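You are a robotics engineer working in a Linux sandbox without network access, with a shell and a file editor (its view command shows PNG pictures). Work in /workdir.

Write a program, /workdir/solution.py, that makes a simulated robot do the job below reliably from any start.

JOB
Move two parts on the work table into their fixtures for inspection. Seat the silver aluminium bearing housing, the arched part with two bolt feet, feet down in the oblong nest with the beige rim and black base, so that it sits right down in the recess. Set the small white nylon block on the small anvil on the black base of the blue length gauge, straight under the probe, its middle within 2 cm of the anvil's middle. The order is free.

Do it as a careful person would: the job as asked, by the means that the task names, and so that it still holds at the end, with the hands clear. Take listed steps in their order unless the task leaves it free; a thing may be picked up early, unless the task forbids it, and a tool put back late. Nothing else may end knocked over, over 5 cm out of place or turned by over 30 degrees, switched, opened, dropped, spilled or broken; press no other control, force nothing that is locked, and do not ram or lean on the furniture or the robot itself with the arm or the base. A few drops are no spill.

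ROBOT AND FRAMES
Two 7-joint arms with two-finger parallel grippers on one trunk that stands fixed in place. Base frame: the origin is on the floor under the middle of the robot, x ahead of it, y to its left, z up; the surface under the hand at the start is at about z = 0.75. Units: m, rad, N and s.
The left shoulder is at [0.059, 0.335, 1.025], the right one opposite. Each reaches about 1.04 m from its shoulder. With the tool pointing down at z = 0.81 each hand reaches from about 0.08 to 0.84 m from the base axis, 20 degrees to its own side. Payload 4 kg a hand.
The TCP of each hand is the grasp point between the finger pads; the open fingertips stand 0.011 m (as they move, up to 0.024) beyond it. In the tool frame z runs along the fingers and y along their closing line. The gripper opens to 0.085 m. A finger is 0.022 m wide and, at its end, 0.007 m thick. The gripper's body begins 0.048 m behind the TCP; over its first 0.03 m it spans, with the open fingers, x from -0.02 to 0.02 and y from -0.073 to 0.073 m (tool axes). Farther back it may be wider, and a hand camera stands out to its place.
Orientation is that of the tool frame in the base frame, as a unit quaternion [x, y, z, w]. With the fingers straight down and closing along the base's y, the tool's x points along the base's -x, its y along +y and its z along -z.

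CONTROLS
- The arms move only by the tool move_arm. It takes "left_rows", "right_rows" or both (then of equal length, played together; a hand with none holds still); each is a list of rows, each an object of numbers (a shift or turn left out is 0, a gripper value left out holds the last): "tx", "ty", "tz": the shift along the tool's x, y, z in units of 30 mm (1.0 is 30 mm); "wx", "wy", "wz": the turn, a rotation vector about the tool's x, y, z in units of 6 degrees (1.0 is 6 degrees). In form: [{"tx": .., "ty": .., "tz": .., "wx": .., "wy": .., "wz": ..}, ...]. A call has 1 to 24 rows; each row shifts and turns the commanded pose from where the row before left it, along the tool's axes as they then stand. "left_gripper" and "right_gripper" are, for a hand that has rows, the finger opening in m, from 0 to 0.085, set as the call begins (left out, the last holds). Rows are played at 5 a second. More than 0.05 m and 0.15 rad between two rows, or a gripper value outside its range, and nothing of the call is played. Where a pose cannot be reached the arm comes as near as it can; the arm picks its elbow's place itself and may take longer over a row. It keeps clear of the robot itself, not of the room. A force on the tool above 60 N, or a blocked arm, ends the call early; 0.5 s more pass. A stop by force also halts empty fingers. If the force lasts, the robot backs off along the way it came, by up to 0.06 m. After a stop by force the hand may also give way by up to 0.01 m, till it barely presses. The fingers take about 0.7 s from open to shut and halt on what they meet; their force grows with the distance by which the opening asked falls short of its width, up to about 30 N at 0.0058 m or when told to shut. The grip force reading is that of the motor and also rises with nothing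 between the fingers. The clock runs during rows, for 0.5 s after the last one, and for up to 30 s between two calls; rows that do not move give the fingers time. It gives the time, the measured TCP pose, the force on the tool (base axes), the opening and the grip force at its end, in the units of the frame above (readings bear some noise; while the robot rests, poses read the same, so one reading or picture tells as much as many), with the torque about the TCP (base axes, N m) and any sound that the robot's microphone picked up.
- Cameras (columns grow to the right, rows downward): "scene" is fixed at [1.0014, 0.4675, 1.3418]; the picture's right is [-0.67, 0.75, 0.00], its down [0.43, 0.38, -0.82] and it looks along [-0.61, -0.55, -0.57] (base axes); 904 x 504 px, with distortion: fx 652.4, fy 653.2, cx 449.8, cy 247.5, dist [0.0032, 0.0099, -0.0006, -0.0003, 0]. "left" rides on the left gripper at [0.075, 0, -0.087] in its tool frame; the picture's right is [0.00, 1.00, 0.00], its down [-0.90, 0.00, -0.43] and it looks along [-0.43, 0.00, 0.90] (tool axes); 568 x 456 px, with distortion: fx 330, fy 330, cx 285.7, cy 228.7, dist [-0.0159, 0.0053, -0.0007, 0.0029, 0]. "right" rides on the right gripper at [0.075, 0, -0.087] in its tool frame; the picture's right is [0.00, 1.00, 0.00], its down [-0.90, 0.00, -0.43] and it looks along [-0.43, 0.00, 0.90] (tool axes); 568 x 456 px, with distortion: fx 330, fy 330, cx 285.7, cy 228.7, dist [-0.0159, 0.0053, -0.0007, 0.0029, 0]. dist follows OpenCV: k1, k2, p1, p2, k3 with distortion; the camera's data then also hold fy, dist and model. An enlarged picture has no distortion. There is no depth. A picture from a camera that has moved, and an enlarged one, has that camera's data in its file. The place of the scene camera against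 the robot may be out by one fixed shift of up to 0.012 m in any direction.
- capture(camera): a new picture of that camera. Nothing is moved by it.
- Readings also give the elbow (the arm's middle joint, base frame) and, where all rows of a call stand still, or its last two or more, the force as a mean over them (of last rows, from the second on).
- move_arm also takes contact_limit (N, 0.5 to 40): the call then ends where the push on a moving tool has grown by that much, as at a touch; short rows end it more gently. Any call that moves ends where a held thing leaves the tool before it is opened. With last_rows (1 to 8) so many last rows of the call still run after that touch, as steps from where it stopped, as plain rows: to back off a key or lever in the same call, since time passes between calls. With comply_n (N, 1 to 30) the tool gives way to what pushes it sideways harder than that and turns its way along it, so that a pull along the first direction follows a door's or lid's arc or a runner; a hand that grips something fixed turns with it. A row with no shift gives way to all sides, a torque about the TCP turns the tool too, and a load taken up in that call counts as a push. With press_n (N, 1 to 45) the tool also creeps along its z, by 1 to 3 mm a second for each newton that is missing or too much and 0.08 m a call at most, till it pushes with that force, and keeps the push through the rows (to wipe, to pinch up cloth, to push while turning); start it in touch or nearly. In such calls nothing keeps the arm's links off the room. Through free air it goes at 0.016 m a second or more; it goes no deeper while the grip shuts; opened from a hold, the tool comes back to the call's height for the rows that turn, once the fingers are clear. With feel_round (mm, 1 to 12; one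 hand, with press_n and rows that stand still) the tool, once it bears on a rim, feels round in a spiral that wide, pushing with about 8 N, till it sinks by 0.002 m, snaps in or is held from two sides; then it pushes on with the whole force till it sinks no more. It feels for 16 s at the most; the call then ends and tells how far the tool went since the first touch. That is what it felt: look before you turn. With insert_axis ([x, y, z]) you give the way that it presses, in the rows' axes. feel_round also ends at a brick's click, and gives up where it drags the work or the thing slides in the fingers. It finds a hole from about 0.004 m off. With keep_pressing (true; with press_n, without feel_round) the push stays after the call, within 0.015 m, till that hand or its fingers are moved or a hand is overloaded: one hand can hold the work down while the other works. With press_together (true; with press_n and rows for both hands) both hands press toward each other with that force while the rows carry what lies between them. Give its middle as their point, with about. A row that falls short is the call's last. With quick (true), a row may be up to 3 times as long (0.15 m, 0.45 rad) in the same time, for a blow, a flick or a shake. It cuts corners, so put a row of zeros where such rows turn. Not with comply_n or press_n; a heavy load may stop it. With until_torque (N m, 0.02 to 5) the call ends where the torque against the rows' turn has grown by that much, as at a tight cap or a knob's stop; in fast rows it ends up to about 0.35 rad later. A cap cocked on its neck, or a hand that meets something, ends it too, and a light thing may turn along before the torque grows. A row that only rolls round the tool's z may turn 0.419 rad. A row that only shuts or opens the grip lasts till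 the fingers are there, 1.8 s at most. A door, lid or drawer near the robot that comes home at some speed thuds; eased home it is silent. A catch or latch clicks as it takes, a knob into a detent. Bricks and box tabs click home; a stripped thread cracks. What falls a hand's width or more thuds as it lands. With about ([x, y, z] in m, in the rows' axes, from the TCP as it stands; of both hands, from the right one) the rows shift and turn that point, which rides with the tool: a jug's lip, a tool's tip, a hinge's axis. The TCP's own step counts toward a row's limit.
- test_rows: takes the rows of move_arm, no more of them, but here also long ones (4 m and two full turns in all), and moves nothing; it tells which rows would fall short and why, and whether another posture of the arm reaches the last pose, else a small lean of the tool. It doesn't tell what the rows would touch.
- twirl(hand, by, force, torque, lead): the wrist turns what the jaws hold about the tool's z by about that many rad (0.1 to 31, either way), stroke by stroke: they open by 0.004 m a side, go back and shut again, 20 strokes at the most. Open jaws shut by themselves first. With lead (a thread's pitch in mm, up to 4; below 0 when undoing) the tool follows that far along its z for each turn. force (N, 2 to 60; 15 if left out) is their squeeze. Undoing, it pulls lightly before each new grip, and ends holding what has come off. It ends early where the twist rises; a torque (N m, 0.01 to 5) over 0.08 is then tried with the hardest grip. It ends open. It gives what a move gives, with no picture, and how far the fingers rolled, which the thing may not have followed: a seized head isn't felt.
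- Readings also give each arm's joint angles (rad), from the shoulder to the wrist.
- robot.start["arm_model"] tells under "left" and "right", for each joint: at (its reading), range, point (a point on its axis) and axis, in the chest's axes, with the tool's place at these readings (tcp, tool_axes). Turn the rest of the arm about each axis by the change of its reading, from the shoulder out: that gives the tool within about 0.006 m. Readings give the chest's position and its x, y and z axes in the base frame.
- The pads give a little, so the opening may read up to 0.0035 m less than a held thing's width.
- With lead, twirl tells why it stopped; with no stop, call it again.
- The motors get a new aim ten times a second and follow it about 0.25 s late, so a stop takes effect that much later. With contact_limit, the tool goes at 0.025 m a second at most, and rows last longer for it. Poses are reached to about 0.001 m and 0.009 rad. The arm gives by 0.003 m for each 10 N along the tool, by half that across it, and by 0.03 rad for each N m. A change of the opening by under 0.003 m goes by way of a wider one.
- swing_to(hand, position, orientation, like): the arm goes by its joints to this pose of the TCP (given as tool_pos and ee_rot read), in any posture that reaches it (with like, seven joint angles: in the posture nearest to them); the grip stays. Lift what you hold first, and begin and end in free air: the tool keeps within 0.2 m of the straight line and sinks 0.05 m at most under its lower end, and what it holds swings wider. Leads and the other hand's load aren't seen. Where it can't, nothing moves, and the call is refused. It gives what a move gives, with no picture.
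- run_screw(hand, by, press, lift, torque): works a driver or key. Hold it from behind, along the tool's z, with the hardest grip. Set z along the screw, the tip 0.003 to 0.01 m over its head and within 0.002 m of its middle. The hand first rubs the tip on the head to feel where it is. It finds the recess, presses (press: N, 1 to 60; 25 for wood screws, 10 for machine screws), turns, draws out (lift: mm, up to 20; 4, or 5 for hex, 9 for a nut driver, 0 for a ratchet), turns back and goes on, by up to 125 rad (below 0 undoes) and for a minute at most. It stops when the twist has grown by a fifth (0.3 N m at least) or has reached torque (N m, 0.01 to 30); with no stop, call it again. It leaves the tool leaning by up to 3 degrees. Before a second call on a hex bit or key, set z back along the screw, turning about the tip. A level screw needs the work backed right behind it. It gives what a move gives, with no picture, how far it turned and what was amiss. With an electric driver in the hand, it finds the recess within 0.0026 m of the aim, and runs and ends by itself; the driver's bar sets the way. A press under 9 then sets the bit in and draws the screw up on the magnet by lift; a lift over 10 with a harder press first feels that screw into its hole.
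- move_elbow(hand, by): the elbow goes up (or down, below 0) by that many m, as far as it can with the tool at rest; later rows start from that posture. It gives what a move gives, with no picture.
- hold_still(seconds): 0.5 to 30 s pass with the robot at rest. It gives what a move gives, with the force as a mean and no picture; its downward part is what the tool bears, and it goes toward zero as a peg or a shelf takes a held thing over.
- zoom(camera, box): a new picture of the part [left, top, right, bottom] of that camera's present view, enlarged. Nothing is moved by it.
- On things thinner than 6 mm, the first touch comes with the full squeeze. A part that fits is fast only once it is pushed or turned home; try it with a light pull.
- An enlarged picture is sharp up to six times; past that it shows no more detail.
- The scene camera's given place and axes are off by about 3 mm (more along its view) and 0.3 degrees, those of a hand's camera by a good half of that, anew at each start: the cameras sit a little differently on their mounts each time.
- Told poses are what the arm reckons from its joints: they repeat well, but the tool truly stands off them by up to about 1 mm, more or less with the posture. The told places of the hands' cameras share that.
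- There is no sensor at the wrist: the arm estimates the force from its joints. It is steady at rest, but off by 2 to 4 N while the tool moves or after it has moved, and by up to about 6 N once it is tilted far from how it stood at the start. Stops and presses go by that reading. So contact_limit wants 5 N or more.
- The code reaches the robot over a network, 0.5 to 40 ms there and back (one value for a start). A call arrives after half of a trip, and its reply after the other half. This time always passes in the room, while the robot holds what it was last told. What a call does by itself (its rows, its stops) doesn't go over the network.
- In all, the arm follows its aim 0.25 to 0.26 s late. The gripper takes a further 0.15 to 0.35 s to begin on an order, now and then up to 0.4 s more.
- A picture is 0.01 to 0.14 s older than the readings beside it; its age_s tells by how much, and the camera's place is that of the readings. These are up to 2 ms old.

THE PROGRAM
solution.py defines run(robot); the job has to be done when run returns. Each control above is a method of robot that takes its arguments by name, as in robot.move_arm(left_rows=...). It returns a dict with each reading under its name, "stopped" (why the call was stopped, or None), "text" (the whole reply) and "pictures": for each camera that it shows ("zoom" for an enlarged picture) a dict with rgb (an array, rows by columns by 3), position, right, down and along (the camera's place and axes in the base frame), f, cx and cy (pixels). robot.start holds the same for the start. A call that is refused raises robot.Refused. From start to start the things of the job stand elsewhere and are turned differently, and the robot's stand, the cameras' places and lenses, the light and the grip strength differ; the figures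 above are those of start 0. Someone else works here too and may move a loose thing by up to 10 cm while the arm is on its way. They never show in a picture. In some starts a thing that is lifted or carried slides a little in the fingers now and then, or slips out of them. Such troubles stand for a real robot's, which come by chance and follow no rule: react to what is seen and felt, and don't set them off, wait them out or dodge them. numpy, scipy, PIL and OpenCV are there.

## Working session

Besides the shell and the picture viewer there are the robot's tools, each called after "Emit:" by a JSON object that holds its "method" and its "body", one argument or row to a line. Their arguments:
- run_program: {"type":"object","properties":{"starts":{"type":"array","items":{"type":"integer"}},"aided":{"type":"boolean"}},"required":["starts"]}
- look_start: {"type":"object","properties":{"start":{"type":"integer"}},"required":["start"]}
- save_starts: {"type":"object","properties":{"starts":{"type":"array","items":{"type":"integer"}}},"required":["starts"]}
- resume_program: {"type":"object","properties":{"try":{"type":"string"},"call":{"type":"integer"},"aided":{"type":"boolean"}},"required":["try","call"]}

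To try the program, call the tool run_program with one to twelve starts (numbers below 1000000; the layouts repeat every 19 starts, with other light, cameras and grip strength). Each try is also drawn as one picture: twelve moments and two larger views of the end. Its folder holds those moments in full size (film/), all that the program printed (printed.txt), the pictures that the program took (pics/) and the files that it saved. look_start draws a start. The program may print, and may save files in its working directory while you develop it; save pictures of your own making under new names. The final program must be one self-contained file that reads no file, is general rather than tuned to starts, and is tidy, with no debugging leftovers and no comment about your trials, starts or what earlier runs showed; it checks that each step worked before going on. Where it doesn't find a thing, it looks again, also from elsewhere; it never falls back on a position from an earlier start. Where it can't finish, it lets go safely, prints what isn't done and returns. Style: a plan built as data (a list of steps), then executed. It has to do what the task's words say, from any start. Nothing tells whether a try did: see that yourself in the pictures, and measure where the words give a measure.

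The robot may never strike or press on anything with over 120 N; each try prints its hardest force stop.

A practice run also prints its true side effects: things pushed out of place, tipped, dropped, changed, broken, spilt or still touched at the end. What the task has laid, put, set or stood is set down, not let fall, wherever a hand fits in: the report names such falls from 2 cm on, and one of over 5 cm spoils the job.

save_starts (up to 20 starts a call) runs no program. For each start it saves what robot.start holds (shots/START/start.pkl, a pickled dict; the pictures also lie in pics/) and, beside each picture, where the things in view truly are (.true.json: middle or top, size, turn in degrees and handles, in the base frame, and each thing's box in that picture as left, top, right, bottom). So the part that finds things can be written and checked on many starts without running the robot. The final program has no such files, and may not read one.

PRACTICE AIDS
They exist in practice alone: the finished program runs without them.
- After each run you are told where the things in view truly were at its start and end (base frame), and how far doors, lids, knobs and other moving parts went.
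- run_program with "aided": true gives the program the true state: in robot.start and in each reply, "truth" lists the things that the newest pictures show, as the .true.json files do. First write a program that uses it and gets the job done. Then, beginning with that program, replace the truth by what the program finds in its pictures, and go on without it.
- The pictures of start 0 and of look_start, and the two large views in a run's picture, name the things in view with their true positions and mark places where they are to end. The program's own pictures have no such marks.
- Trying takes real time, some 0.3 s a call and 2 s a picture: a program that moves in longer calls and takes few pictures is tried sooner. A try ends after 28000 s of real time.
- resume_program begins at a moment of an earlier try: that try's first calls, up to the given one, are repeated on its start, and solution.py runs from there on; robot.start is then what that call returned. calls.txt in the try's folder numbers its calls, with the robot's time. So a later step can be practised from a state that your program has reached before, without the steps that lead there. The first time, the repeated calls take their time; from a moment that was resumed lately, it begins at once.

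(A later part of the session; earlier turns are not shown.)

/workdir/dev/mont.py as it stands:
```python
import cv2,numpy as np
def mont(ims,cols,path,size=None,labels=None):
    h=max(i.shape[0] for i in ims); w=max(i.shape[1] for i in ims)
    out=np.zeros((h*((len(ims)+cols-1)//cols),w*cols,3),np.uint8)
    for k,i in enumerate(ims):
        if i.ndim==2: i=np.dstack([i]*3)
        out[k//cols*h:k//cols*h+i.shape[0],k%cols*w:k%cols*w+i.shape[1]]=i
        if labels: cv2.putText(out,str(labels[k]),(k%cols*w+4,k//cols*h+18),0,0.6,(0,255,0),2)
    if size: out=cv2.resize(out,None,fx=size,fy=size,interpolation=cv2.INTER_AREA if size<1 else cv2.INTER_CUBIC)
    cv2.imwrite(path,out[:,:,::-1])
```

```bash
cd /workdir && sed -n 520,1100p src/main.py
```

```text
        return np.linalg.norm(wrist - self.shoulder) < 0.722 and abs(pose[3] - self.bearing(pose)) < 110 * DEG

    def rows(self, goals, step, turn):
        rows, last = [], self.frame
        for pose in between([self.pose, *goals], step, turn):
            move, last = np.linalg.inv(last) @ tool_frame(pose), tool_frame(pose)
            values = np.r_[move[:3, 3] / 0.03, Rotation.from_matrix(move[:3, :3]).as_rotvec() / (6 * DEG)]
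            rows.append(dict(zip(("tx", "ty", "tz", "wx", "wy", "wz"), values.tolist())))
        return rows

    def move(self, goals, step=0.035, touch=None, opening=None):
        """Go through the poses. With touch (N), stop at such a push; tell whether that happened."""
        options = {"contact_limit": touch, f"{self.side}_gripper": opening}
        options = {name: value for name, value in options.items() if value is not None}
        rows = self.rows(goals, step, 0.13) + [{}]
        for first in range(0, len(rows), 20):
            self.reply = self.robot.move_arm(**{f"{self.side}_rows": rows[first:first + 20]}, **options)
            self.azimuth = self.pose[3]
            stopped = self.reply["stopped"]
            if stopped and touch and "left the tool" not in stopped:
                return True
            if stopped:
                raise Setback(stopped)
        miss = np.abs(self.frame - tool_frame(goals[-1]))
        if miss[:3, 3].max() > 0.008 or miss.max() > 3 * DEG:
            raise Setback("the arm fell short")
        return False

    def set_opening(self, opening):
        self.reply = self.robot.move_arm(**{f"{self.side}_rows": [{}] * 3, f"{self.side}_gripper": opening})

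    @property
    def ready_pose(self):
        return READY_POSE * (1, self.mirror, 1, self.mirror, 1)

    @property
    def twisted(self):
        return abs(self.read("joint angles")[4]) > 1.2

    def untwist(self):
        """At the ready pose, take the posture with a straight forearm."""
        frame = tool_frame(self.ready_pose)
        self.reply = self.robot.swing_to(hand=self.side, position=frame[:3, 3].tolist(),
                                         orientation=Rotation.from_matrix(frame[:3, :3]).as_quat().tolist(),
                                         like=np.r_[self.mirror * READY_JOINTS[0], READY_JOINTS[1:]].tolist())


# ---------------------------------------------------------------- what is known of the work table

class Job:
    def __init__(self, robot):
        self.robot = robot
        self.main_arm, self.spare_arm = Arm(robot, "left"), Arm(robot, "right")
        self.arm = self.main_arm
        self.depth_error = {"left": 0.0, "right": 0.0}  # how far each camera sits ahead of its told place
        self.frames, self.clutter, self.surveys = {}, [], 0
        self.part = None  # the part being worked on
        self.grasp = None
        self.failed_grasps = []
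        self.hold = None  # the part's frame in the tool frame, while it is held

    def obstacles(self, without=None):
        return self.clutter + [solid for thing, frame in self.frames.items() if thing is not without
                               for solid in solids(thing.boxes, frame)]

    def room(self, poses, opening, without=None):
        """The least distance between the hand and the things on the table at these poses."""
        points = np.array([carried(tool_frame(pose), hand_skin(opening)) for pose in poses])
        return clearance(points, self.obstacles(without)).min()

    def look(self, box=None, mask_fingers=True):
        side = self.arm.side
        if box:
            view = View(self.robot.zoom(camera=side, box=box)["pictures"]["zoom"])
        else:
            view = View(self.robot.capture(camera=side)["pictures"][side])
        view.origin += view.axes[:, 2] * self.depth_error[side]
        if mask_fingers:
            view.cover(solids(gripper_boxes(self.arm.opening), self.arm.frame))
        return view

    def travel(self, goal, opening=WIDE):
        """Take the empty hand to the goal by the shortest of a few ways that is clear."""
        def ways_out(pose):
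            back, high = -0.13 * heading(pose[3]), max(1.15 - pose[2], 0) * UP
            return [[], [shifted(pose, 0.07 * UP)], [shifted(pose, back + 0.05 * UP)], [shifted(pose, high)],
                    [shifted(pose, back + 0.05 * UP), shifted(pose, back + high)]]

        start = self.arm.pose
        margin = min(0.025, self.room([start, goal], opening) - 0.002)
        paths = [[start, *a, *b[::-1], goal] for a, b in product(ways_out(start), ways_out(goal))]
        for path in sorted(paths, key=lambda path: np.linalg.norm(np.diff(path, axis=0)[:, :3], axis=1).sum()):
            if all(map(self.arm.spans, path[1:-1])) and self.room(between(path, 0.02, 0.1), opening) > margin:
                return self.arm.move(path[1:], opening=opening)
        raise Setback("there is no clear way for the hand")

    def use(self, arm):
        """Work with this arm from now on, with the other one out of its way."""
        if arm is not self.arm:
            self.travel(self.arm.ready_pose)
            self.travel(np.r_[PARKED_PLACE * (1, self.arm.mirror, 1), 0, 0])
            self.arm = arm
            self.travel(arm.ready_pose)

    @property
    def held(self):
        return self.arm.frame @ self.hold

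    def pose_for(self, point, azimuth, tilt):
        """The hand pose at which the held part stands on the point."""
        frame = tool_frame(np.r_[0, 0, 0, azimuth, tilt]) @ self.hold
        return np.r_[point - np.r_[frame[:2, 3], self.part.bottom(frame)], azimuth, tilt]

    def level_tilt(self):
        """The hand's tilt at which the held part is upright."""
        pose = self.arm.pose
        return pose[4] - pitch_of(self.held, pose[3])


# ---------------------------------------------------------------- steps: looking

SURVEY_PLACES = ((0.48, 0.26), (0.72, 0.26), (0.7, 0.0), (0.48, -0.1))
SURVEY_SHIFTS = ((0, 0), (-0.07, -0.09), (-0.04, 0.09))


def park_spare_arm(job):
    arm = job.spare_arm
    parked = np.r_[PARKED_PLACE * (1, arm.mirror, 1), 0.8 * arm.pose[3], 0]
    arm.move([shifted(arm.pose, (-0.05, 0, 0.03)), parked])


def survey(job):
    """Look over the whole table, each time from other places, and note where everything stands."""
    job.use(job.main_arm)
    shift, views = SURVEY_SHIFTS[job.surveys % len(SURVEY_SHIFTS)], []
    job.surveys += 1
    if not job.frames:
        job.arm.move([np.r_[job.arm.pose[:2], 1.14, job.arm.pose[3:]]])
    for place in np.add(SURVEY_PLACES, shift):
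        job.travel(np.r_[place, 1.15, 0.6 * job.arm.bearing(place), 32 * DEG])
        views.append(job.look())
    for fixture in (NEST, GAUGE):
        if fixture not in job.frames:
            match, frame = best_fit(fit(fixture, start, views, STANDING) for start in sweep(fixture, views, WORK_AREA, 4))
            if match < FAIR_MATCH:
                raise Setback(f"the {fixture.name} was not found")
            job.frames[fixture] = stood(frame)
            if fixture is NEST:
                # The nest stands on the table, so its apparent height tells how far the camera is off along its view.
                job.depth_error[job.arm.side] = frame[2, 3] - TABLE
                for view in views:
                    view.origin += view.axes[:, 2] * (frame[2, 3] - TABLE)
    job.clutter = []
    job.clutter = find_large_clutter(views, job.obstacles())
    for part in (HOUSING, BLOCK):
        frame = find_part(part, views, WORK_AREA, job.obstacles(part), job.frames.get(part))
        if frame is not None:
            job.frames[part] = frame
    job.clutter += find_spigots(views, job.obstacles())


def viewpoints(job, point):
    """Two clear poses, well apart, from which the camera looks at the point."""
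    options = []
    for tilt, turn, aside, distance in product((30, 40, 50, 60), (0, -30, 30), (-0.06, 0.06, -0.13, 0.13), (0.24, 0.3)):
        azimuth = job.arm.bearing(point) + turn * DEG
        in_view = (0.075 - 0.38 * distance, aside, 0.92 * distance - 0.087)
        pose = np.r_[0, 0, 0, azimuth, tilt * DEG]
        pose[:3] = point - carried(tool_frame(pose), in_view)
        options.append((tilt / 10 + abs(turn) / 20 + 20 * abs(aside) + 10 * distance, pose))
    poses = []
    for _, pose in sorted(options, key=lambda option: option[0]):
        apart = all(np.linalg.norm((pose - other)[:3]) > 0.09 for other in poses)
        if len(poses) < 2 and apart and job.arm.spans(pose) and job.room([pose], WIDE) > 0.025:
            poses.append(pose)
    return sorted(poses, key=lambda pose: np.linalg.norm((pose - job.arm.pose)[:3]))


def locate(job):
    """Look closely at where the part was last seen, or else all over the table. Gives the close views."""
    part = job.part
    job.use(job.main_arm)
    if job.arm.twisted:
        job.travel(job.arm.ready_pose)
        job.arm.untwist()
    for search_table in (False, True):
        if search_table:
            survey(job)
        if part in job.frames:
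            middle, views = part.middle(job.frames[part]), []
            for pose in viewpoints(job, middle):
                job.travel(pose)
                views.append(job.look())
            area = (middle[:2] - 0.16, middle[:2] + 0.16)
            frame = find_part(part, views, area, job.obstacles(part), job.frames[part]) if views else None
            if frame is not None:
                job.frames[part] = frame
                return views
    raise Setback(f"the {part.name} was not found")


def offset_in(job, fixture):
    """Locate the part, and give its frame in the fixture's, both as the same pictures show them."""
    views = locate(job)
    for view in views:
        view.cover(solids(job.part.boxes, job.frames[job.part]))
    match, frame = fit(fixture, job.frames[fixture], views, NEARLY_KNOWN, reach=0.005)
    return np.linalg.inv(frame if match > FAIR_MATCH else job.frames[fixture]) @ job.frames[job.part]


def block_is_on_anvil(job):
    offset = offset_in(job, GAUGE)
    return np.hypot(*offset[:2, 3]) < 0.013 and abs(offset[2, 3] - ANVIL_HEIGHT) < 0.006 and lean_of(offset) < 15 * DEG


def housing_is_seated(job):
    offset = offset_in(job, NEST)
    return np.hypot(*offset[:2, 3]) < 0.004 and abs(offset[2, 3] - SEAT_HEIGHT) < 0.003 and lean_of(offset) < 3.5 * DEG


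# ---------------------------------------------------------------- steps: picking up

Grasp = namedtuple("Grasp", "cost arm pose width opening")
# The hand's tilts (degrees) at which a part can go to its fixture, best first. The block's let the camera
# pass the gauge's head; the housing's show both of its feet.
DELIVERY_TILTS = {BLOCK: (60, 64), HOUSING: (30, 35, 25, 40)}
HOVER = 0.05
CARRY_HEIGHT = TABLE + 0.044


def grasp_options(job):
    part, frame = job.part, job.frames[job.part]
    middle = part.middle(frame)
    for arm, axis, side, skew in product((job.main_arm, job.spare_arm), (0, 1), (1, -1), (0, 8, -8, 16, -16, 24, -24)):
        closing, bearing, width = frame[:3, axis], arm.bearing(middle), part.grip_widths[axis]
        aside = wrap(np.arctan2(closing[1], closing[0]) + (90 * side + skew) * DEG - bearing)
        azimuth, pitch = bearing + aside, pitch_of(frame, bearing + aside) / DEG
        if abs(closing[2]) > 0.6 or abs(aside) > 110 * DEG:
            continue
        # A grasp that doesn't suit the fixture serves to stand the part upright on a free patch of the table.
        tilts = [(8 + abs(tilt - 30) / 30 + max(0, abs(tilt - pitch - 15) - 47), tilt) for tilt in (0, 15, 30, 45, 60, 64)]
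        if arm is job.main_arm and (part is BLOCK or axis == 1):
            tilts += [(rank, tilt + pitch) for rank, tilt in enumerate(DELIVERY_TILTS[part]) if 0 <= tilt + pitch < 65]
        for (cost, tilt), along, rise, play in product(tilts, (0, -0.006, 0.006), (0, 0.003, 0.006), (0.022, 0.012)):
            pose = np.r_[middle + along * heading(azimuth), azimuth, tilt * DEG]
            pose[:3] = carried(tool_frame(pose), -0.0115 * UP)
            lowest = carried(tool_frame(pose), hand_skin(width))[:, 2].min()
            pose[2] += rise + max(0, max(TABLE, part.bottom(frame)) + 0.003 - lowest)
            cost += abs(aside) + (skew / 10) ** 2 + 150 * abs(along) + 8 * rise / part.grip_height + 100 * (0.022 - play)
            cost += 5 * abs(closing[2]) + 4 * sum(np.allclose(pose, failed, atol=0.02) for failed in job.failed_grasps)
            opening = min(round(width + play + 0.0003 * abs(skew) + 0.02 * abs(closing[2]), 3), WIDE)
            yield Grasp(cost, arm, pose, width, opening)


def choose_grasp(job):
    options = sorted(grasp_options(job), key=lambda grasp: grasp.cost)
    for margin, grasp in product((0.006, 0.0), options):
        way = [shifted(grasp.pose, rise * UP) for rise in (0, HOVER / 2, HOVER)]
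        if all(grasp.arm.spans(pose) and job.room([pose], grasp.opening, job.part) > margin for pose in way):
            job.grasp = grasp
            return
    raise Setback(f"there is no room to grasp the {job.part.name}")


def track(job, reach):
    """Check that the part still lies where it did; gives how far off it now looks."""
    before = job.frames[job.part]
    match, frame = fit(job.part, before, [job.look()], NEARLY_KNOWN, reach)
    if match < FAINT_MATCH or abs(wrap(yaw_of(frame @ np.linalg.inv(before)))) > 8 * DEG:
        raise Setback(f"the {job.part.name} is no longer where it was")
    shift = (frame - before)[:3, 3] * (1, 1, 0)
    job.frames[job.part] = frame_at(before[:3, 3] + shift, before[:3, :3])
    return shift


def approach(job):
    grasp = job.grasp
    job.use(grasp.arm)
    job.failed_grasps.append(grasp.pose)
    job.travel(shifted(grasp.pose, HOVER * UP), grasp.opening)
    pose = shifted(grasp.pose, track(job, 0.006))
    if job.arm.move([shifted(pose, HOVER * 0.8 * UP), pose], touch=10) and job.arm.pose[2] > pose[2] + 0.003:
        raise Setback("the fingers met something on the way down")
    track(job, 0.003)


def check_grip(job):
    if abs(job.arm.opening - job.grasp.width) > 0.004:
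        raise Setback(f"the fingers don't hold the {job.part.name} by its sides")


def grip(job):
    """Shut the fingers, which square the part up and draw it to their middle."""
    job.arm.set_opening(0.0)
    check_grip(job)
    job.failed_grasps.pop()
    hold = np.linalg.inv(job.arm.frame) @ job.frames[job.part]
    closing = hold[:3, np.abs(hold[1, :3]).argmax()]
    axes = Rotation.align_vectors([LEFT * np.sign(closing[1])], [closing])[0].as_matrix() @ hold[:3, :3]
    job.hold = frame_at(job.part.middle(hold) * (1, 0, 1) - axes[:, 2] * job.part.grip_height, axes)
    measure_hold(job)


def measure_hold(job, view=None):
    """See how the part sits in the fingers; gives how far its middle has slid."""
    check_grip(job)
    part, held, azimuth, closing = job.part, job.held, job.arm.pose[3], job.arm.frame[:3, 1]
    # Rounded sides fade into the pads' shadow, so they are left out.
    edges, sideways = part.outline, closing @ held[:3, :3]
    shaded = (edges["radius"] > 0) & (np.abs([edges["out"] @ sideways, edges["face"] @ sideways]).max(0) > 0.95)
    part = replace(part, outline=edges[~shaded])
    views = [view or job.look(mask_fingers=False)]
    found = fit(part, held, views, STILL_HELD, 0.004, azimuth)
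    if found.match < GOOD_MATCH:
        fits = []
        for ahead, down, pitch in product((0, -0.008, 0.008), (0, 0.01, 0.02), (0, -14, 14)):
            axes = Rotation.from_rotvec(pitch * DEG * closing).as_matrix() @ held[:3, :3]
            origin = part.middle(held) + ahead * heading(azimuth) - down * UP - axes[:, 2] * part.grip_height
            fits.append(fit(part, frame_at(origin, axes), views, SLID, 0.005, azimuth))
        if best_fit(fits).match > found.match + 0.08:
            found = best_fit(fits)
    if found.match < FAINT_MATCH:
        raise Setback(f"the {part.name} can't be made out between the fingers")
    job.hold = np.linalg.inv(job.arm.frame) @ found.frame
    job.frames[job.part] = found.frame
    return np.linalg.norm(part.middle(found.frame) - part.middle(held))


def lift(job):
    rise = max(CARRY_HEIGHT - job.part.bottom(job.held), 0.01)
    job.arm.move([shifted(job.arm.pose, rise * UP)], step=0.015)
    measure_hold(job)


# ---------------------------------------------------------------- steps: carrying and setting down

def carry(job, endings):
    """Carry the part on to one of the endings (lists of poses), over bare table as far as there is any."""
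    start, routes = job.arm.pose, []
    others = job.obstacles(job.part)
    outline = carried(job.hold, job.part.skin[job.part.skin[:, 2] == 0])
    for rank, ending in enumerate(endings):
        halfway = (start + ending[0]) / 2
        for aside in product((0, -0.06, 0.06, -0.12, 0.12), repeat=2):
            path = [start, shifted(halfway, (*aside, 0)), *ending]
            if all(map(job.arm.spans, path[1:])):
                poses = between(path, 0.015, 0.2)
                shadow = np.array([carried(tool_frame(pose), outline) for pose in poses]) * (1, 1, 0) + TABLE * UP
                nearness = np.clip(1 - clearance(shadow, others).min(1) / 0.02, 0, 1)
                length = np.linalg.norm(np.diff([start, *poses], axis=0)[:, :3], axis=1)
                routes.append((0.1 * rank + length @ (1 + 10 * nearness), path, poses))
    for _, path, poses in sorted(routes, key=lambda route: route[0]):
        load = np.array([carried(tool_frame(pose) @ job.hold, job.part.skin) for pose in poses])
        if job.room(poses, job.arm.opening, job.part) > 0.004 and clearance(load, others).min() > 0.002:
            job.arm.move(path[1:], step=0.025)
            return measure_hold(job)
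    raise Setback(f"there is no clear way for the {job.part.name}")


def lower(job, pose):
    """Go down until the held part touches what it is to stand on, as it should at the pose."""
    for _ in range(3):
        touched = job.arm.move([shifted(pose, -0.007 * UP)], step=0.003, touch=6)
        if not touched or job.arm.pose[2] < pose[2] + 0.005:
            return
        if measure_hold(job) > 0.002 and job.part.bottom(job.held) < job.part.bottom(tool_frame(pose) @ job.hold) + 0.02:
            return
    raise Setback(f"the {job.part.name} met something on the way down")


def release(job):
    """Open the fingers a little and raise them clear of the part."""
    if job.hold is not None:
        job.frames[job.part], job.hold = job.held, None
    job.arm.set_opening(job.grasp.opening)
    job.arm.move([shifted(job.arm.pose, HOVER * UP)], step=0.02)


def put_aside(job):
    """Stand the held part on a free patch of the table, from where it is easy to grasp anew."""
    others, gauge = job.obstacles(job.part), job.frames[GAUGE]
    tilt, options = np.clip(job.level_tilt(), -32 * DEG, 62 * DEG), []
    for x, y in product(np.arange(-0.2, 0.21, 0.025), np.arange(0.12, 0.5, 0.025)):
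        spot = carried(gauge, (x, y, 0))
        bearing = job.main_arm.bearing(spot)
        regrasp = np.r_[spot + (job.part.grip_height + 0.012) * UP, bearing, DELIVERY_TILTS[job.part][0] * DEG]
        if clearance(spot, others) < 0.065 or not job.main_arm.spans(regrasp):
            continue
        cost = np.linalg.norm(spot - job.held[:3, 3]) + (job.room([regrasp], WIDE, job.part) < 0.012)
        for turn in (0, -45, 45, -90, 90):
            pose = job.pose_for(spot, job.arm.bearing(spot) + turn * DEG, tilt)
            if job.arm.spans(shifted(pose, HOVER * UP)) and job.room([pose], WIDE, job.part) > 0.008:
                options.append((cost + abs(turn) / 300, shifted(pose, (CARRY_HEIGHT - TABLE) * UP)))
                break
    carry(job, [[pose] for _, pose in sorted(options, key=lambda option: option[0])[:4]])
    lower(job, job.pose_for(np.r_[job.held[:2, 3], TABLE], *job.arm.pose[3:]))
    release(job)


def pose_at_anvil(job):
    """A pose that sets the held block on the anvil with the hand clear of the gauge, and the one beside the gauge."""
    gauge = job.frames[GAUGE]
    anvil = carried(gauge, ANVIL_HEIGHT * UP)
    for short, turn, tilt in product((0, 0.005), (5, 20, -10), DELIVERY_TILTS[BLOCK]):
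        azimuth = job.arm.bearing(anvil) + turn * DEG
        pose = job.pose_for(anvil - short * heading(azimuth), azimuth, tilt * DEG)
        way = [shifted(pose, 0.01 * UP + 0.115 * gauge[:3, 1] + 0.01 * gauge[:3, 0]), shifted(pose, 0.01 * UP), pose]
        poses = between([*way, shifted(pose, HOVER * UP)], 0.01, 1)
        upper_parts = [(frame, low, high) for frame, low, high in solids(GAUGE.boxes, gauge) if high[2] > ANVIL_HEIGHT]
        hand = np.array([carried(tool_frame(pose), hand_skin(job.grasp.opening)) for pose in poses])
        if (job.arm is job.main_arm and abs(tilt * DEG - job.level_tilt()) < 22 * DEG and all(map(job.arm.spans, poses))
                and clearance(hand, upper_parts).min() > 0.008):
            return way
    raise Setback("the block has to be grasped anew to pass under the probe")


def carry_to_gauge(job):
    carry(job, [pose_at_anvil(job)[:1]])


def set_on_anvil(job):
    beside, above, _ = pose_at_anvil(job)
    if job.arm.move([beside, above], touch=10):
        job.arm.move([shifted(beside, 0.005 * UP)], step=0.015)
        raise Setback("the hand met something on its way under the probe")
    measure_hold(job)
    lower(job, pose_at_anvil(job)[-1])


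def pose_at_nest(job, nest):
    """The pose at which the held housing sits in the nest."""
    seat, pose = carried(nest, SEAT_HEIGHT * UP), job.arm.pose
    bearing = job.arm.bearing(seat)
    azimuth = bearing + wrap(pose[3] + yaw_of(nest) - yaw_of(job.held) - bearing, np.pi)
    seated = job.pose_for(seat, azimuth, job.level_tilt())
    if (job.arm is not job.main_arm or job.grasp.width != HOUSING.grip_widths[1] or abs(seated[4] - 32 * DEG) > 14 * DEG
            or not job.arm.spans(shifted(seated, HOVER * UP))):
        raise Setback("the housing has to be grasped anew to go into the nest")
    return seated


def carry_to_nest(job):
    """Come in lengthwise if there is room: the housing then is never half over the rim's side."""
    above = shifted(pose_at_nest(job, job.frames[NEST]), (CARRY_HEIGHT - TABLE - SEAT_HEIGHT) * UP)
    carry(job, [[shifted(above, -run_up * heading(above[3])), above] for run_up in (0.115, 0.08, 0.04)] + [[above]])


def seat_in_nest(job):
    """Line the housing up with the recess, both seen in one picture, and let it down until it stands on the floor."""
    pressed = False
    for attempt in range(16):
        view = job.look(box=[100, 125, 472, 425], mask_fingers=False)
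        measure_hold(job, view)
        view.cover(solids(HOUSING.boxes, job.held) + solids(gripper_boxes(job.arm.opening), job.arm.frame))
        match, nest = fit(NEST, job.frames[NEST], [view], NEARLY_KNOWN, reach=0.005)
        if match < FAIR_MATCH:
            raise Setback("the nest can't be made out under the housing")
        job.frames[NEST] = stood(nest)
        seated = pose_at_nest(job, nest)
        miss = job.arm.pose - seated
        in_recess = miss[2] < RIM_HEIGHT - SEAT_HEIGHT - 0.003 and abs(miss[4]) < 3 * DEG
        if pressed and in_recess and miss[2] < 0.003:
            return
        lined_up = np.hypot(*miss[:2]) + 0.03 * abs(miss[3]) < 0.0004 + 0.00003 * attempt and miss[2] < 0.016
        pressed = not pressed and (in_recess or lined_up)
        if pressed:
            job.arm.move([shifted(job.arm.pose, -(miss[2] + 0.003) * UP)], step=0.002, touch=8)
        else:
            job.arm.move([shifted(seated, 0.0135 * UP)], step=0.004, touch=10)
    raise Setback("the housing did not go down into the recess")


def recover(job):
    """After a setback: set down whatever is held, and get the fingers clear."""
    arm = job.arm
    if job.hold is not None and abs(arm.opening - job.grasp.width) <= 0.004:
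        try:
            return put_aside(job)
        except (Setback, job.robot.Refused) as why:
            print(f"  while setting it aside: {why}")
    if job.hold is not None and arm.opening > 0.01:
        arm.move([shifted(arm.pose, (TABLE - job.part.bottom(job.held)) * UP)], step=0.003, touch=6)
    if job.grasp and arm.pose[2] < CARRY_HEIGHT + 2 * HOVER:
        release(job)


def withdraw(job):
    job.travel(job.arm.ready_pose)


def hand_is_clear(job):
    return job.hold is None and job.arm.pose[2] > READY_POSE[2] - 0.02


def fixtures_are_known(job):
    return NEST in job.frames and GAUGE in job.frames


# ---------------------------------------------------------------- the plan

Task = namedtuple("Task", "goal part steps is_done attempts")
PICK_UP = [choose_grasp, approach, grip, lift]
PLACE_BLOCK = Task("set the nylon block on the anvil", BLOCK,
                   PICK_UP + [carry_to_gauge, set_on_anvil, release], block_is_on_anvil, 15)
SEAT_HOUSING = Task("seat the bearing housing in the nest", HOUSING,
                    PICK_UP + [carry_to_nest, seat_in_nest, release], housing_is_seated, 15)
PLAN = [
    Task("find the nest and the gauge", None, [park_spare_arm, survey], fixtures_are_known, 3),
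    PLACE_BLOCK,
    SEAT_HOUSING,
    # Both are looked at once more, and put right if need be.
    PLACE_BLOCK,
    SEAT_HOUSING,
    Task("take the hand clear", None, [withdraw], hand_is_clear, 2),
]


def execute(job, task):
    """Run the task's steps until its check finds it done, or the attempts are used up."""
    job.part, job.grasp, job.failed_grasps = task.part, None, []
    for attempts_left in range(task.attempts, -1, -1):
        try:
            if task.is_done(job):
                return True
            for step in task.steps if attempts_left else []:
                step(job)
        except (Setback, job.robot.Refused) as why:
            print(f"Trying to {task.goal}: {why}")
            try:
                recover(job)
            except (Setback, job.robot.Refused) as why:
                print(f"  while letting go: {why}")
    return False


def run(robot):
    job, done = Job(robot), {}
    for task in PLAN:
        done[task.goal] = (task.part is None or fixtures_are_known(job)) and execute(job, task)
    for goal, worked in done.items():
        print("Done:" if worked else "NOT done:", goal)
```

```bash
cd /workdir && cat dev/build.sh dev/debug_tail.py dev/x_ins.py dev/h.py; ls runs | tail -30
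```

```text
#!/bin/bash
# build.sh [extra.py]  -> debug build
cd /workdir; python3 - "$1" <<'P'
import sys
t=open('dev/debug_tail.py').read()
if sys.argv[1]: t=t.replace('#DEV',open(sys.argv[1]).read())
open('solution.py','w').write(open('src/main.py').read()+t)
P
python3 -c "import solution"


# ======== development wrapper ========
import pickle, sys, time as _time, traceback
_run=run; _LOG=[]; _P=[]; _T={}; _J=[]; _t=[0]
np.set_printoptions(precision=3,suppress=True,linewidth=220)
def _who():
    f=sys._getframe(2); n=[]
    while f and f.f_code.co_name not in('execute','_dev'):
        if not f.f_code.co_name.startswith(('_','<')) and f.f_code.co_name not in('move','look','run'): n.append(f.f_code.co_name)
        f=f.f_back
    return '/'.join(n[::-1][:4])
def _log(*a): _LOG.append(f'{_t[0]:6.1f} '+' '.join(map(str,a)))
_KEY={'nylon block':('white nylon block',.008),'bearing housing':('aluminium bearing housing',.025),'nest':('housing nest_top',.012),'length gauge':('gauge anvil_top',.035)}
def _fr(th,F):
    if F is None: return 'None'
    k,h=_KEY[th.name]; c=carried(F,UP*h); s=f'{th.name[:7]} {c} yaw {yaw_of(F)/DEG:.1f} lean {lean_of(F)/DEG:.1f}'
    if k in _T: t=_T[k]; s+=f" ERR {((c-t.get('centre',t.get('top')))*1000).round(1)} truelean {t.get('tilt')}"
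    return s
class _Proxy:
    def __init__(s,r): s._r=r; s.start=r.start; s.Refused=r.Refused
    def __getattr__(s,name):
        def _call(**kw):
            try: r=getattr(s._r,name)(**kw)
            except s._r.Refused as e: _log(_who(),name,'REFUSED',e); raise
            for t in r.get('truth',[]):
                if 'spigot' in t['name'] and t['centre'][2]>.775: continue
                _T[t['name']+('_top' if 'top' in t else '')]=t
            j=_J[0]; a=j.arm
            if name in('capture','zoom'):
                _P.append(dict(tag=_who(),t=_t[0],pic=list(r['pictures'].values())[0],truth=dict(_T),pos=a.frame[:3,3],R=a.frame[:3,:3],w=a.opening,de=j.depth_error[a.side],hold=j.hold,part=j.part and j.part.name,frames={k.name:v for k,v in j.frames.items()},clutter=list(j.clutter)))
            elif 'time' in r:
                _t[0]=r['time']; sd='right' if 'right_rows' in kw or kw.get('hand')=='right' else 'left'; R=Rotation.from_quat(r[sd+'_ee_rot']).as_matrix()
                _log(' .',_who(),sd[0],np.array(r[sd+'_tool_pos']),round(np.arctan2(R[0,1],-R[1,1])/DEG),round(np.arctan2(R[2,0],-R[2,2])/DEG),'q',np.round(r[sd+'_joint angles'],1),'F',r[sd+'_wrist_force'],'w',r[sd+'_opening'],(r['stopped'] or '')[:60])
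            return r
        return _call
def _wrap(name,post):
    f=globals()[name]
    def _g(*a,**k):
        r=f(*a,**k); post(r,*a,**k); return r
    globals()[name]=_g
_F=[]
_wrap('fit',lambda r,th,*a,**k:_F.append((th,r)))
def _ms(th):
    m=[round(float(r.match),2) for t,r in _F if t is th]; _F[:]=[x for x in _F if x[0] is not th]; return f'm0 {m[0]} n{len(m)} top {sorted(m)[::-1][:3]}' if len(m)>1 else f'm {m}'
_wrap('find_part',lambda r,part,*a,**k:_log('FIND',f'#{len(_P)-1}',_fr(part,r),_ms(part)))
_wrap('find_spigots',lambda r,*a:_log('SPIG',[x[0][:2,3] for x in r[::2]],sorted([round(float(x.match),2) for t,x in _F if t is SPIGOT])[::-1][:8],_ms(SPIGOT)[:0],'N',_ms(NEST),'G',_ms(GAUGE),'de',round(_J[0].depth_error['left']*1000,1)))
_wrap('find_large_clutter',lambda r,*a:_log('CLUT',[(x[0][:2,3],x[2][:2],round(yaw_of(x[0])/DEG)) for x in r[::2]]))
_wrap('choose_grasp',lambda r,j:_log('GRASP',round(j.grasp.cost,1),j.grasp.arm.side,j.grasp.pose[:3],j.grasp.pose[3:]/DEG,j.grasp[3:]))
_wrap('track',lambda r,j,*a:_log('TRACK',f'#{len(_P)-1}',(r*1000).round(1),_ms(j.part)))
_wrap('measure_hold',lambda r,j,*a,**k:_log('HOLD',f'#{len(_P)-1}','slid',round(r*1000,1),'lt',round(j.level_tilt()/DEG,1),_fr(j.part,j.held),_ms(j.part)))
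_wrap('pose_at_nest',lambda r,j,n:_log('MISS',((j.arm.pose-r)*[1000,1000,1000,1/DEG,1/DEG]).round(2),_ms(NEST)))
_wrap('offset_in',lambda r,j,f:_log('OFFSET',(r[:3,3]*1000).round(1),round(lean_of(r)/DEG,1),_ms(f)))
_Job=Job
def Job(r): _J.append(_Job(r)); return _J[0]
_print=print
def print(*a): _log('PRINT',*a,f'#{len(_P)-1}',[round(float(r.match),2) for t,r in _F[-3:]]); a[0]=='Done:' or _print(' '.join(map(str,a))[:130])
def _dev(robot): _run(robot)
#DEV
def run(robot):
    try: _dev(_Proxy(robot))
    except Exception: _log(traceback.format_exc()); raise
    finally:
        open('log.txt','w').write('\n'.join(_LOG)+'\n'); pickle.dump(_P[:120],open('P.pkl','wb'))
def _dev(robot):
    job=Job(robot); execute(job,PLAN[0]); job.part=HOUSING; locate(job)
    for s in PICK_UP+[carry_to_nest]: s(job)
    a=job.arm; S=np.array([1000,1000,1000,1/DEG,1/DEG]); rng=np.random.default_rng(1)
    def miss():
        view = job.look(box=[100, 125, 472, 425], mask_fingers=False)
        measure_hold(job, view)
        view.cover(solids(HOUSING.boxes, job.held) + solids(gripper_boxes(job.arm.opening), job.arm.frame))
        match, nest = fit(NEST, job.frames[NEST], [view], NEARLY_KNOWN, reach=0.005); job.frames[NEST] = stood(nest)
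        return a.pose-pose_at_nest(job, nest)
    m=miss()
    for k in range(24):
        seated=a.pose-m; hov=shifted(seated,.013*UP); mode='0AB'[k%3]
        a.move([np.r_[a.pose[:2],hov[2],a.pose[3:]],hov],step=.004)
        for g in (.6,.4): a.move([a.pose+g*(hov-a.pose)])
        off=heading(rng.uniform(0,7))*(0 if mode=='0' else .001)
        m0=miss()
        a.move([shifted(a.pose,off),shifted(a.pose,off-.016*UP)],step=.001,touch=8); m=miss()
        _log('X',mode,'before',(m0*S).round(1),'after',(m*S).round(1))
        if m[2]>.003:
            t=_t[0]
            if mode in 'A0':
                a.reply=robot.move_arm(left_rows=[{}]*2,press_n=8,feel_round=2,insert_axis=(-a.frame[2,:3]).tolist()); txt={k:v for k,v in a.reply.items() if not k.startswith(('left_','right_','chest')) and k not in('text','truth','time')}
            else:
                side=shifted(a.pose,-1.3*np.r_[m[:2],0]-.001*UP); side[3]-=m[3]
                a.move([side],step=.0004); a.move([shifted(a.pose,-.011*UP)],step=.001,touch=8); txt=''
            m=miss(); _log('X    then',(m*S).round(1),round(_t[0]-t,1),txt)
    seat_in_nest(job); release(job)
import sys,pickle,glob,time,numpy as np,cv2
sys.path[:0]=['/workdir/dev','/workdir/src']
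from mont import mont
from main import *
np.set_printoptions(precision=2,suppress=True,linewidth=200)
KEY={'nylon block':('white nylon block',.008),'bearing housing':('aluminium bearing housing',.025),'nest':('housing nest_top',.012),'length gauge':('gauge anvil_top',.035),'anvil':('gauge anvil_top',.035)}
def tframe(p,th):
    k,h=KEY[th.name]; t=p['truth'][k]
    return frame_at(np.array(t.get('centre',t.get('top')))-UP*h,spin((t['yaw']+(90 if 'gauge' in k else 0))*DEG))
def err(p,th,F):
    k,h=KEY[th.name]; T=tframe(p,th)
    return np.r_[(carried(F,UP*h)-carried(T,UP*h))*1000,wrap(yaw_of(F)-yaw_of(T),th.period or 7)/DEG,lean_of(F)/DEG,p['truth'][k].get('tilt',0)]
def view(p):
    v=View(p['pic']); v.cover(solids(gripper_boxes(p['w']),frame_at(p['pos'],p['R']))); return v
def draw(p,v,items,s=1,gain=1.3):
    im=np.clip(p['pic']['rgb']*gain,0,255).astype(np.uint8); im[v.open==0,2]//=2; im[v.open==0,2]+=50
    im=cv2.resize(im,None,fx=s,fy=s,interpolation=cv2.INTER_CUBIC)
    for th,F in items:
        for u in [u for u in v.project(outline_from(v.origin,th,F)[0]) if v.shows(u[None])[0]]: cv2.circle(im,tuple((((u+.5)*s-.5)*16).round().astype(int)),16,(255,0,0),-1,cv2.LINE_AA,4)
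    return im
RUNS=sorted(glob.glob('/workdir/runs/00[34]*/P.pkl'))
def load(r): return pickle.load(open(r,'rb'))
def crop(p,v,items,c,half=30,s=5):
    im=draw(p,v,items,s); u=((v.project(np.array(c))+.5)*s).astype(int)
    im=np.pad(im,((half*s,)*2,(half*s,)*2,(0,0))); u=np.clip(u,0,[568*s,450*s])
    return im[u[1]:u[1]+2*half*s,u[0]:u[0]+2*half*s]
def V_(p,mask=True):
    v=view(p) if mask else View(p['pic']); v.origin+=v.axes[:,2]*p.get('de',0); return v
def az(p): return np.arctan2(p['R'][0,1],-p['R'][1,1])
002_start0
003_start0
003_start16
003_start3
004_start1
004_start11
004_start14
004_start15
004_start17
004_start18
004_start2
004_start5
004_start6
004_start9
005_start1
005_start14
006_start4
007_start14
008_start14
008_start18
```

```bash
cd /workdir && tail -32 runs/008_start18/log.txt | cut -c1-230; tail -4 runs/008_start18/calls.txt | cut -c1-400
```

```text
  81.3 HOLD #20 slid 0.9 lt 30.0 bearing [ 0.632 -0.021  0.8  ] yaw -90.4 lean 0.2 ERR [ 1.9 -0.6 -0.4] truelean 1 m []
  81.3 MISS [ 0.13  0.12 12.28  0.05 -0.16] m [0.94]
  85.6  .  l [ 0.629 -0.015  0.807] -91 30 q [ 0.5  1.   0.4  1.2  2.2 -1.  -1.3] F [-4.3, 0.4, 3.2] w 0.0361 
  85.6 HOLD #21 slid 0.9 lt 30.1 bearing [ 0.632 -0.02   0.787] yaw -90.6 lean 0.3 ERR [ 1.7 -0.4  0.2] truelean 0 m []
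  85.6 MISS [-0.1   0.14 -0.14 -0.09 -0.02] m [0.94]
  85.6 X 0 before [ 0.1  0.1 12.3  0.1 -0.2] after [-0.1  0.1 -0.1 -0.1 -0. ]
  87.4  .  l [ 0.63  -0.015  0.817] -90 30 q [ 0.5  1.   0.4  1.2  2.2 -1.  -1.3] F [-1.7, -1.1, -3.5] w 0.0361 
  88.3  .  l [ 0.63  -0.015  0.819] -91 30 q [ 0.5  1.   0.4  1.2  2.2 -1.  -1.3] F [-2.2, -1.6, -2.7] w 0.0361 
  89.2  .  l [ 0.63  -0.015  0.819] -91 30 q [ 0.5  1.   0.4  1.2  2.2 -1.  -1.3] F [-3.5, -2.1, -2.6] w 0.0361 
  89.2 HOLD #22 slid 1.5 lt 29.6 bearing [ 0.632 -0.021  0.798] yaw -90.4 lean 0.4 ERR [ 1.8 -1.  -0.9] truelean 1 m []
  89.2 MISS [ 0.07 -0.28 10.64  0.18  0.28] m [0.94]
  93.6  .  l [ 0.629 -0.015  0.807] -91 31 q [ 0.5  1.   0.4  1.2  2.1 -1.  -1.3] F [-2.7, -2.5, 2.4] w 0.0361 
  93.6 HOLD #23 slid 1.5 lt 30.1 bearing [ 0.632 -0.02   0.787] yaw -90.5 lean 0.6 ERR [ 1.9 -0.4  0.2] truelean 0 m []
  93.6 MISS [-0.11  0.46 -0.1  -0.05  0.48] m [0.94]
  93.6 X A before [ 0.1 -0.3 10.6  0.2  0.3] after [-0.1  0.5 -0.1 -0.   0.5]
  95.4  .  l [ 0.63  -0.012  0.813] -90 29 q [ 0.5  1.   0.4  1.2  2.2 -1.  -1.3] F [-1.3, -0.2, -8.2] w 0.0361 
  96.3  .  l [ 0.629 -0.012  0.814] -90 29 q [ 0.5  1.   0.4  1.2  2.2 -1.  -1.3] F [0.2, 1.8, -11.7] w 0.0361 
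  97.2  .  l [ 0.629 -0.012  0.815] -90 29 q [ 0.5  1.   0.4  1.2  2.2 -1.  -1.3] F [-0.7, 3.1, -12.2] w 0.0361 
  97.2 HOLD #24 slid 2.9 lt 22.7 bearing [ 0.631 -0.018  0.792] yaw -90.2 lean 6.6 ERR [ 1.4 -0.6 -0.2] truelean 7 m []
  97.2 MISS [-0.45  5.62  3.83  0.34  6.56] m [0.94]
 101.8  .  l [ 0.629 -0.015  0.808] -91 30 q [ 0.5  1.   0.4  1.2  2.1 -1.  -1.3] F [-0.1, 1.6, -1.9] w 0.0361 
 101.8 Traceback (most recent call last):
  File "solution.py", line 1149, in run
    try: _dev(_Proxy(robot))
         ~~~~^^^^^^^^^^^^^^^
  File "solution.py", line 1136, in _dev
    a.move([shifted(a.pose,off),shifted(a.pose,off-.016*UP)],step=.001,touch=8); m=miss()
    ~~~~~~^^^^^^^^^^^^^^^^^^^^^^^^^^^^^^^^^^^^^^^^^^^^^^^^^^^^^^^^^^^^^^^^^^^^^
  File "solution.py", line 545, in move
    raise Setback("the arm fell short")
<run_path>.Setback: the arm fell short

63 96.3 s move_arm
64 97.2 s move_arm
65 97.2 s zoom
66 101.8 s move_arm
```

```bash
cd /workdir && grep -v '^ *[0-9.]*  \.' runs/006_start4/log.txt | cut -c1-200 | head -70
```

```text
  17.0 CLUT [(array([0.862, 0.472]), array([0.143, 0.167]), 90), (array([ 0.616, -0.472]), array([0.045, 0.097]), 90)]
  17.0 FIND #3 bearing [0.607 0.089 0.775] yaw -0.6 lean 0.0 ERR [-0.2  0.4  0. ] truelean 0 m0 0.98 n5 top [0.98, 0.63, 0.46]
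  17.0 FIND #3 nylon b [0.926 0.198 0.758] yaw 33.1 lean 6.0 ERR [-0.6  0.1  0. ] truelean 0 m0 0.97 n5 top [0.97, 0.67, 0.65]
  17.0 SPIG [array([0.7 , 0.04]), array([0.71, 0.25])] [0.89, 0.8, 0.45, 0.42, 0.41, 0.41, 0.41, 0.36]  N m0 0.95 n4 top [0.95, 0.67, 0.66] G m0 0.94 n4 top [0.94, 0.56, 0.4] de -1.0
  30.8 FIND #5 nylon b [0.926 0.199 0.758] yaw 31.1 lean 0.0 ERR [-0.9  1.3  0. ] truelean 0 m [0.97]
  30.8 OFFSET [277.3 483.    0. ] 0.0 m [0.0]
  33.7 TRACK #6 [-0.8 -0.6 -0. ] m [0.94]
  36.4 TRACK #7 [ 1.   0.2 -0. ] m [0.94]
  38.0 HOLD #8 slid 16.7 lt 66.2 nylon b [0.932 0.203 0.743] yaw 31.2 lean 6.0 ERR [  5.1   4.1 -15.1] truelean 0 m0 0.62 n28 top [0.86, 0.85, 0.85]
  40.0 HOLD #9 slid 11.2 lt 51.0 nylon b [0.925 0.201 0.813] yaw 31.1 lean 9.2 ERR [-0.5  2.3 -5.2] truelean 1 m0 0.65 n28 top [0.77, 0.76, 0.76]
  44.9 HOLD #10 slid 6.6 lt 49.1 nylon b [ 0.656 -0.17   0.801] yaw -41.6 lean 11.3 ERR [ 0.4  0.9 -3.1] truelean 1 m0 0.5 n28 top [0.89, 0.88, 0.88]
  50.7 HOLD #11 slid 0.4 lt 49.1 nylon b [ 0.649 -0.284  0.805] yaw -41.6 lean 11.1 ERR [ 0.9  0.1 -3.4] truelean 1 m0 0.86 n28 top [0.86, 0.86, 0.86]
  59.8 FIND #13 nylon b [ 0.649 -0.282  0.792] yaw -41.6 lean 12.6 ERR [-0.3  0.9 -1.1] truelean 0 m [0.88]
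  59.8 OFFSET [-0.4  0.6 33.5] 12.6 m [0.78]
  64.2 FIND #15 bearing [0.607 0.089 0.775] yaw -0.8 lean 0.0 ERR [-0.5  0.5  0. ] truelean 0 m [0.98]
  64.2 OFFSET [208.3 -27.4   0.6] 0.1 m [0.98]
  66.5 TRACK #16 [-0.   1.6 -0. ] m [0.96]
  69.2 TRACK #17 [-0.4 -1.3 -0. ] m [0.96]
  70.9 HOLD #18 slid 1.2 lt 29.8 bearing [0.606 0.09  0.774] yaw -0.6 lean 0.3 ERR [-1.   1.  -1.2] truelean 0 m [0.91]
  72.5 HOLD #19 slid 0.5 lt 29.8 bearing [0.606 0.09  0.819] yaw -0.7 lean 0.2 ERR [-1.3  1.1 -1.2] truelean 0 m [0.91]
  72.5 MISS [ 20.11 203.16  31.75  89.35   0.1 ] m []
  77.2 HOLD #20 slid 24.5 lt 29.8 bearing [ 0.578 -0.118  0.795] yaw -90.5 lean 0.2 ERR [-0.3  0.5 -1.6] truelean 3 m0 0.69 n28 top [0.84, 0.83, 0.69]
  77.2 HOLD #21 slid 0.4 lt 29.8 bearing [ 0.578 -0.118  0.795] yaw -91.1 lean 0.3 ERR [ 0.   0.3 -1.8] truelean 3 m0 0.81 n28 top [0.84, 0.83, 0.83]
  77.2 MISS [-1.42  1.96  9.77 -0.99 -0.1 ] m [0.94]
  78.9 HOLD #22 slid 0.3 lt 29.8 bearing [ 0.579 -0.119  0.797] yaw -90.3 lean 0.2 ERR [ 0.3  1.2 -2.2] truelean 3 m0 0.81 n28 top [0.83, 0.82, 0.82]
  78.9 MISS [-0.48  0.9  11.1  -0.24 -0.2 ] m [0.94]
  80.2 HOLD #23 slid 0.3 lt 29.8 bearing [ 0.58  -0.12   0.799] yaw -90.2 lean 0.4 ERR [ 0.3  0.6 -1.8] truelean 3 m0 0.79 n28 top [0.82, 0.81, 0.81]
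  80.2 MISS [ 0.1  -0.57 13.44 -0.15  0.31] m [0.94]
  81.4 HOLD #24 slid 0.4 lt 29.8 bearing [ 0.58  -0.119  0.8  ] yaw -89.7 lean 0.2 ERR [ 0.2  0.5 -2.5] truelean 3 m0 0.8 n28 top [0.85, 0.85, 0.85]
  81.4 MISS [ 0.69  0.21 14.08  0.45 -0.2 ] m [0.94]
  82.6 HOLD #25 slid 0.4 lt 29.8 bearing [ 0.579 -0.12   0.798] yaw -90.2 lean 0.2 ERR [ 0.1  1.  -2.6] truelean 3 m0 0.8 n28 top [0.82, 0.81, 0.81]
  82.6 MISS [-0.62 -0.6  13.02 -0.1  -0.18] m [0.94]
  83.9 HOLD #26 slid 0.4 lt 29.4 bearing [ 0.58  -0.119  0.799] yaw -90.1 lean 0.8 ERR [ 0.6  0.9 -2.3] truelean 3 m0 0.79 n28 top [0.85, 0.85, 0.84]
  83.9 MISS [-0.09  1.35 13.16 -0.02  0.72] m [0.94]
  85.2 HOLD #27 slid 0.4 lt 29.4 bearing [ 0.58 -0.12  0.8 ] yaw -90.1 lean 0.2 ERR [ 0.8  1.3 -2.3] truelean 3 m0 0.79 n28 top [0.82, 0.82, 0.82]
  85.2 MISS [ 0.13  0.06 14.4  -0.04  0.15] m [0.94]
  87.6 HOLD #28 slid 0.4 lt 29.4 bearing [ 0.581 -0.12   0.794] yaw -90.2 lean 0.3 ERR [ 0.7  1.4 -1.9] truelean 3 m0 0.83 n28 top [0.86, 0.86, 0.85]
  87.6 MISS [ 0.73  0.22  8.6  -0.12  0.23] m [0.94]
  89.6 PRINT Trying to seat the bearing housing in the nest: the fingers don't hold the bearing housing by its sides #29 []
  96.9 FIND #31 bearing [ 0.588 -0.12   0.793] yaw 90.2 lean 19.4 ERR [-0.4  1.  -1. ] truelean 21 m0 0.55 n26 top [0.9, 0.59, 0.55]
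  96.9 OFFSET [-0.3  0.7 20.2] 19.4 m [0.98]
 101.6 TRACK #32 [-0.2 -0.5  0. ] m [0.92]
 104.3 TRACK #33 [-0.  -0.1 -0. ] m [0.88]
 106.6 HOLD #34 slid 8.8 lt 22.3 bearing [ 0.587 -0.13   0.789] yaw 88.6 lean 6.7 ERR [ 3.5 -9.2 -2.6] truelean 11 m0 0.34 n28 top [0.59, 0.59, 0.59]
 108.8 HOLD #35 slid 9.4 lt 29.6 bearing [ 0.59  -0.12   0.819] yaw 89.6 lean 0.5 ERR [-0.   0.2 -1.6] truelean 1 m0 0.68 n28 top [0.96, 0.95, 0.95]
 108.8 MISS [ 9.69 -0.34 32.29 -0.26 -0.43] m []
 110.5 HOLD #36 slid 0.6 lt 29.6 bearing [ 0.58  -0.12   0.819] yaw 89.0 lean 0.5 ERR [ 0.1  0.4 -2.7] truelean 2 m [0.9]
 110.5 HOLD #37 slid 0.5 lt 29.6 bearing [ 0.58  -0.119  0.819] yaw 89.6 lean 0.5 ERR [-0.3  0.6 -1.9] truelean 2 m [0.91]
 110.5 MISS [-0.19 -0.11 33.15 -0.2  -0.36] m [0.94]
 112.3 HOLD #38 slid 0.4 lt 29.6 bearing [ 0.579 -0.12   0.799] yaw 90.2 lean 0.7 ERR [-0.5  0.6 -2.4] truelean 2 m [0.87]
 112.3 MISS [-0.22 -0.66 12.93  0.3   0.23] m [0.94]
 113.3 HOLD #39 slid 0.4 lt 29.6 bearing [ 0.58  -0.119  0.8  ] yaw 90.4 lean 0.7 ERR [ 0.3  0.7 -2.9] truelean 2 m [0.89]
 113.3 MISS [ 0.12  0.47 14.8   0.56  0.24] m [0.94]
 114.2 HOLD #40 slid 0.5 lt 29.6 bearing [ 0.58  -0.12   0.799] yaw 89.2 lean 0.3 ERR [ 0.1  0.3 -2.4] truelean 1 m0 0.84 n28 top [0.88, 0.87, 0.86]
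 114.2 MISS [ 0.1  -0.27 12.77 -0.63 -0.3 ] m [0.94]
 115.5 HOLD #41 slid 0.3 lt 29.6 bearing [ 0.58  -0.12   0.799] yaw 89.7 lean 0.3 ERR [ 0.3  0.7 -3. ] truelean 2 m0 0.85 n28 top [0.89, 0.89, 0.89]
 115.5 MISS [ 0.35 -0.25 13.54 -0.16  0.22] m [0.94]
 117.8 HOLD #42 slid 0.8 lt 29.6 bearing [ 0.58  -0.12   0.794] yaw 90.5 lean 0.9 ERR [-0.3  0.5 -2.1] truelean 2 m [0.91]
 117.8 MISS [-0.24  0.09  7.77  0.63 -0.01] m [0.94]
 119.0 HOLD #43 slid 0.4 lt 29.6 bearing [ 0.58  -0.119  0.799] yaw 89.8 lean 0.4 ERR [-0.2  0.8 -3. ] truelean 1 m [0.91]
 119.0 MISS [-0.03  0.47 13.43 -0.13  0.07] m [0.94]
 121.5 HOLD #44 slid 1.3 lt 29.6 bearing [ 0.58  -0.12   0.786] yaw 89.8 lean 0.3 ERR [-0.7  0.4 -1.4] truelean 1 m [0.92]
 121.5 MISS [-0.   -0.02 -0.47 -0.07  0.24] m [0.94]
 128.3 FIND #46 bearing [ 0.58  -0.12   0.785] yaw 90.1 lean 0.3 ERR [-0.2  0.1 -2.4] truelean 0 m [0.96]
 128.3 OFFSET [-0.1 -0.2 11.1] 0.3 m [0.99]
 131.7 FIND #48 nylon b [ 0.649 -0.282  0.792] yaw -39.6 lean 13.1 ERR [-0.1  0.8 -1.2] truelean 0 m [0.92]
 131.7 OFFSET [ 0.3  2.4 34.1] 13.2 m [0.8]
 135.0 FIND #50 bearing [ 0.58  -0.12   0.785] yaw 90.1 lean 0.8 ERR [-0.1  0.2 -2. ] truelean 0 m [0.96]
 135.0 OFFSET [ 0.  -0.2 11.1] 0.8 m [0.99]
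 137.2 PRINT Done: find the nest and the gauge #50 []
```

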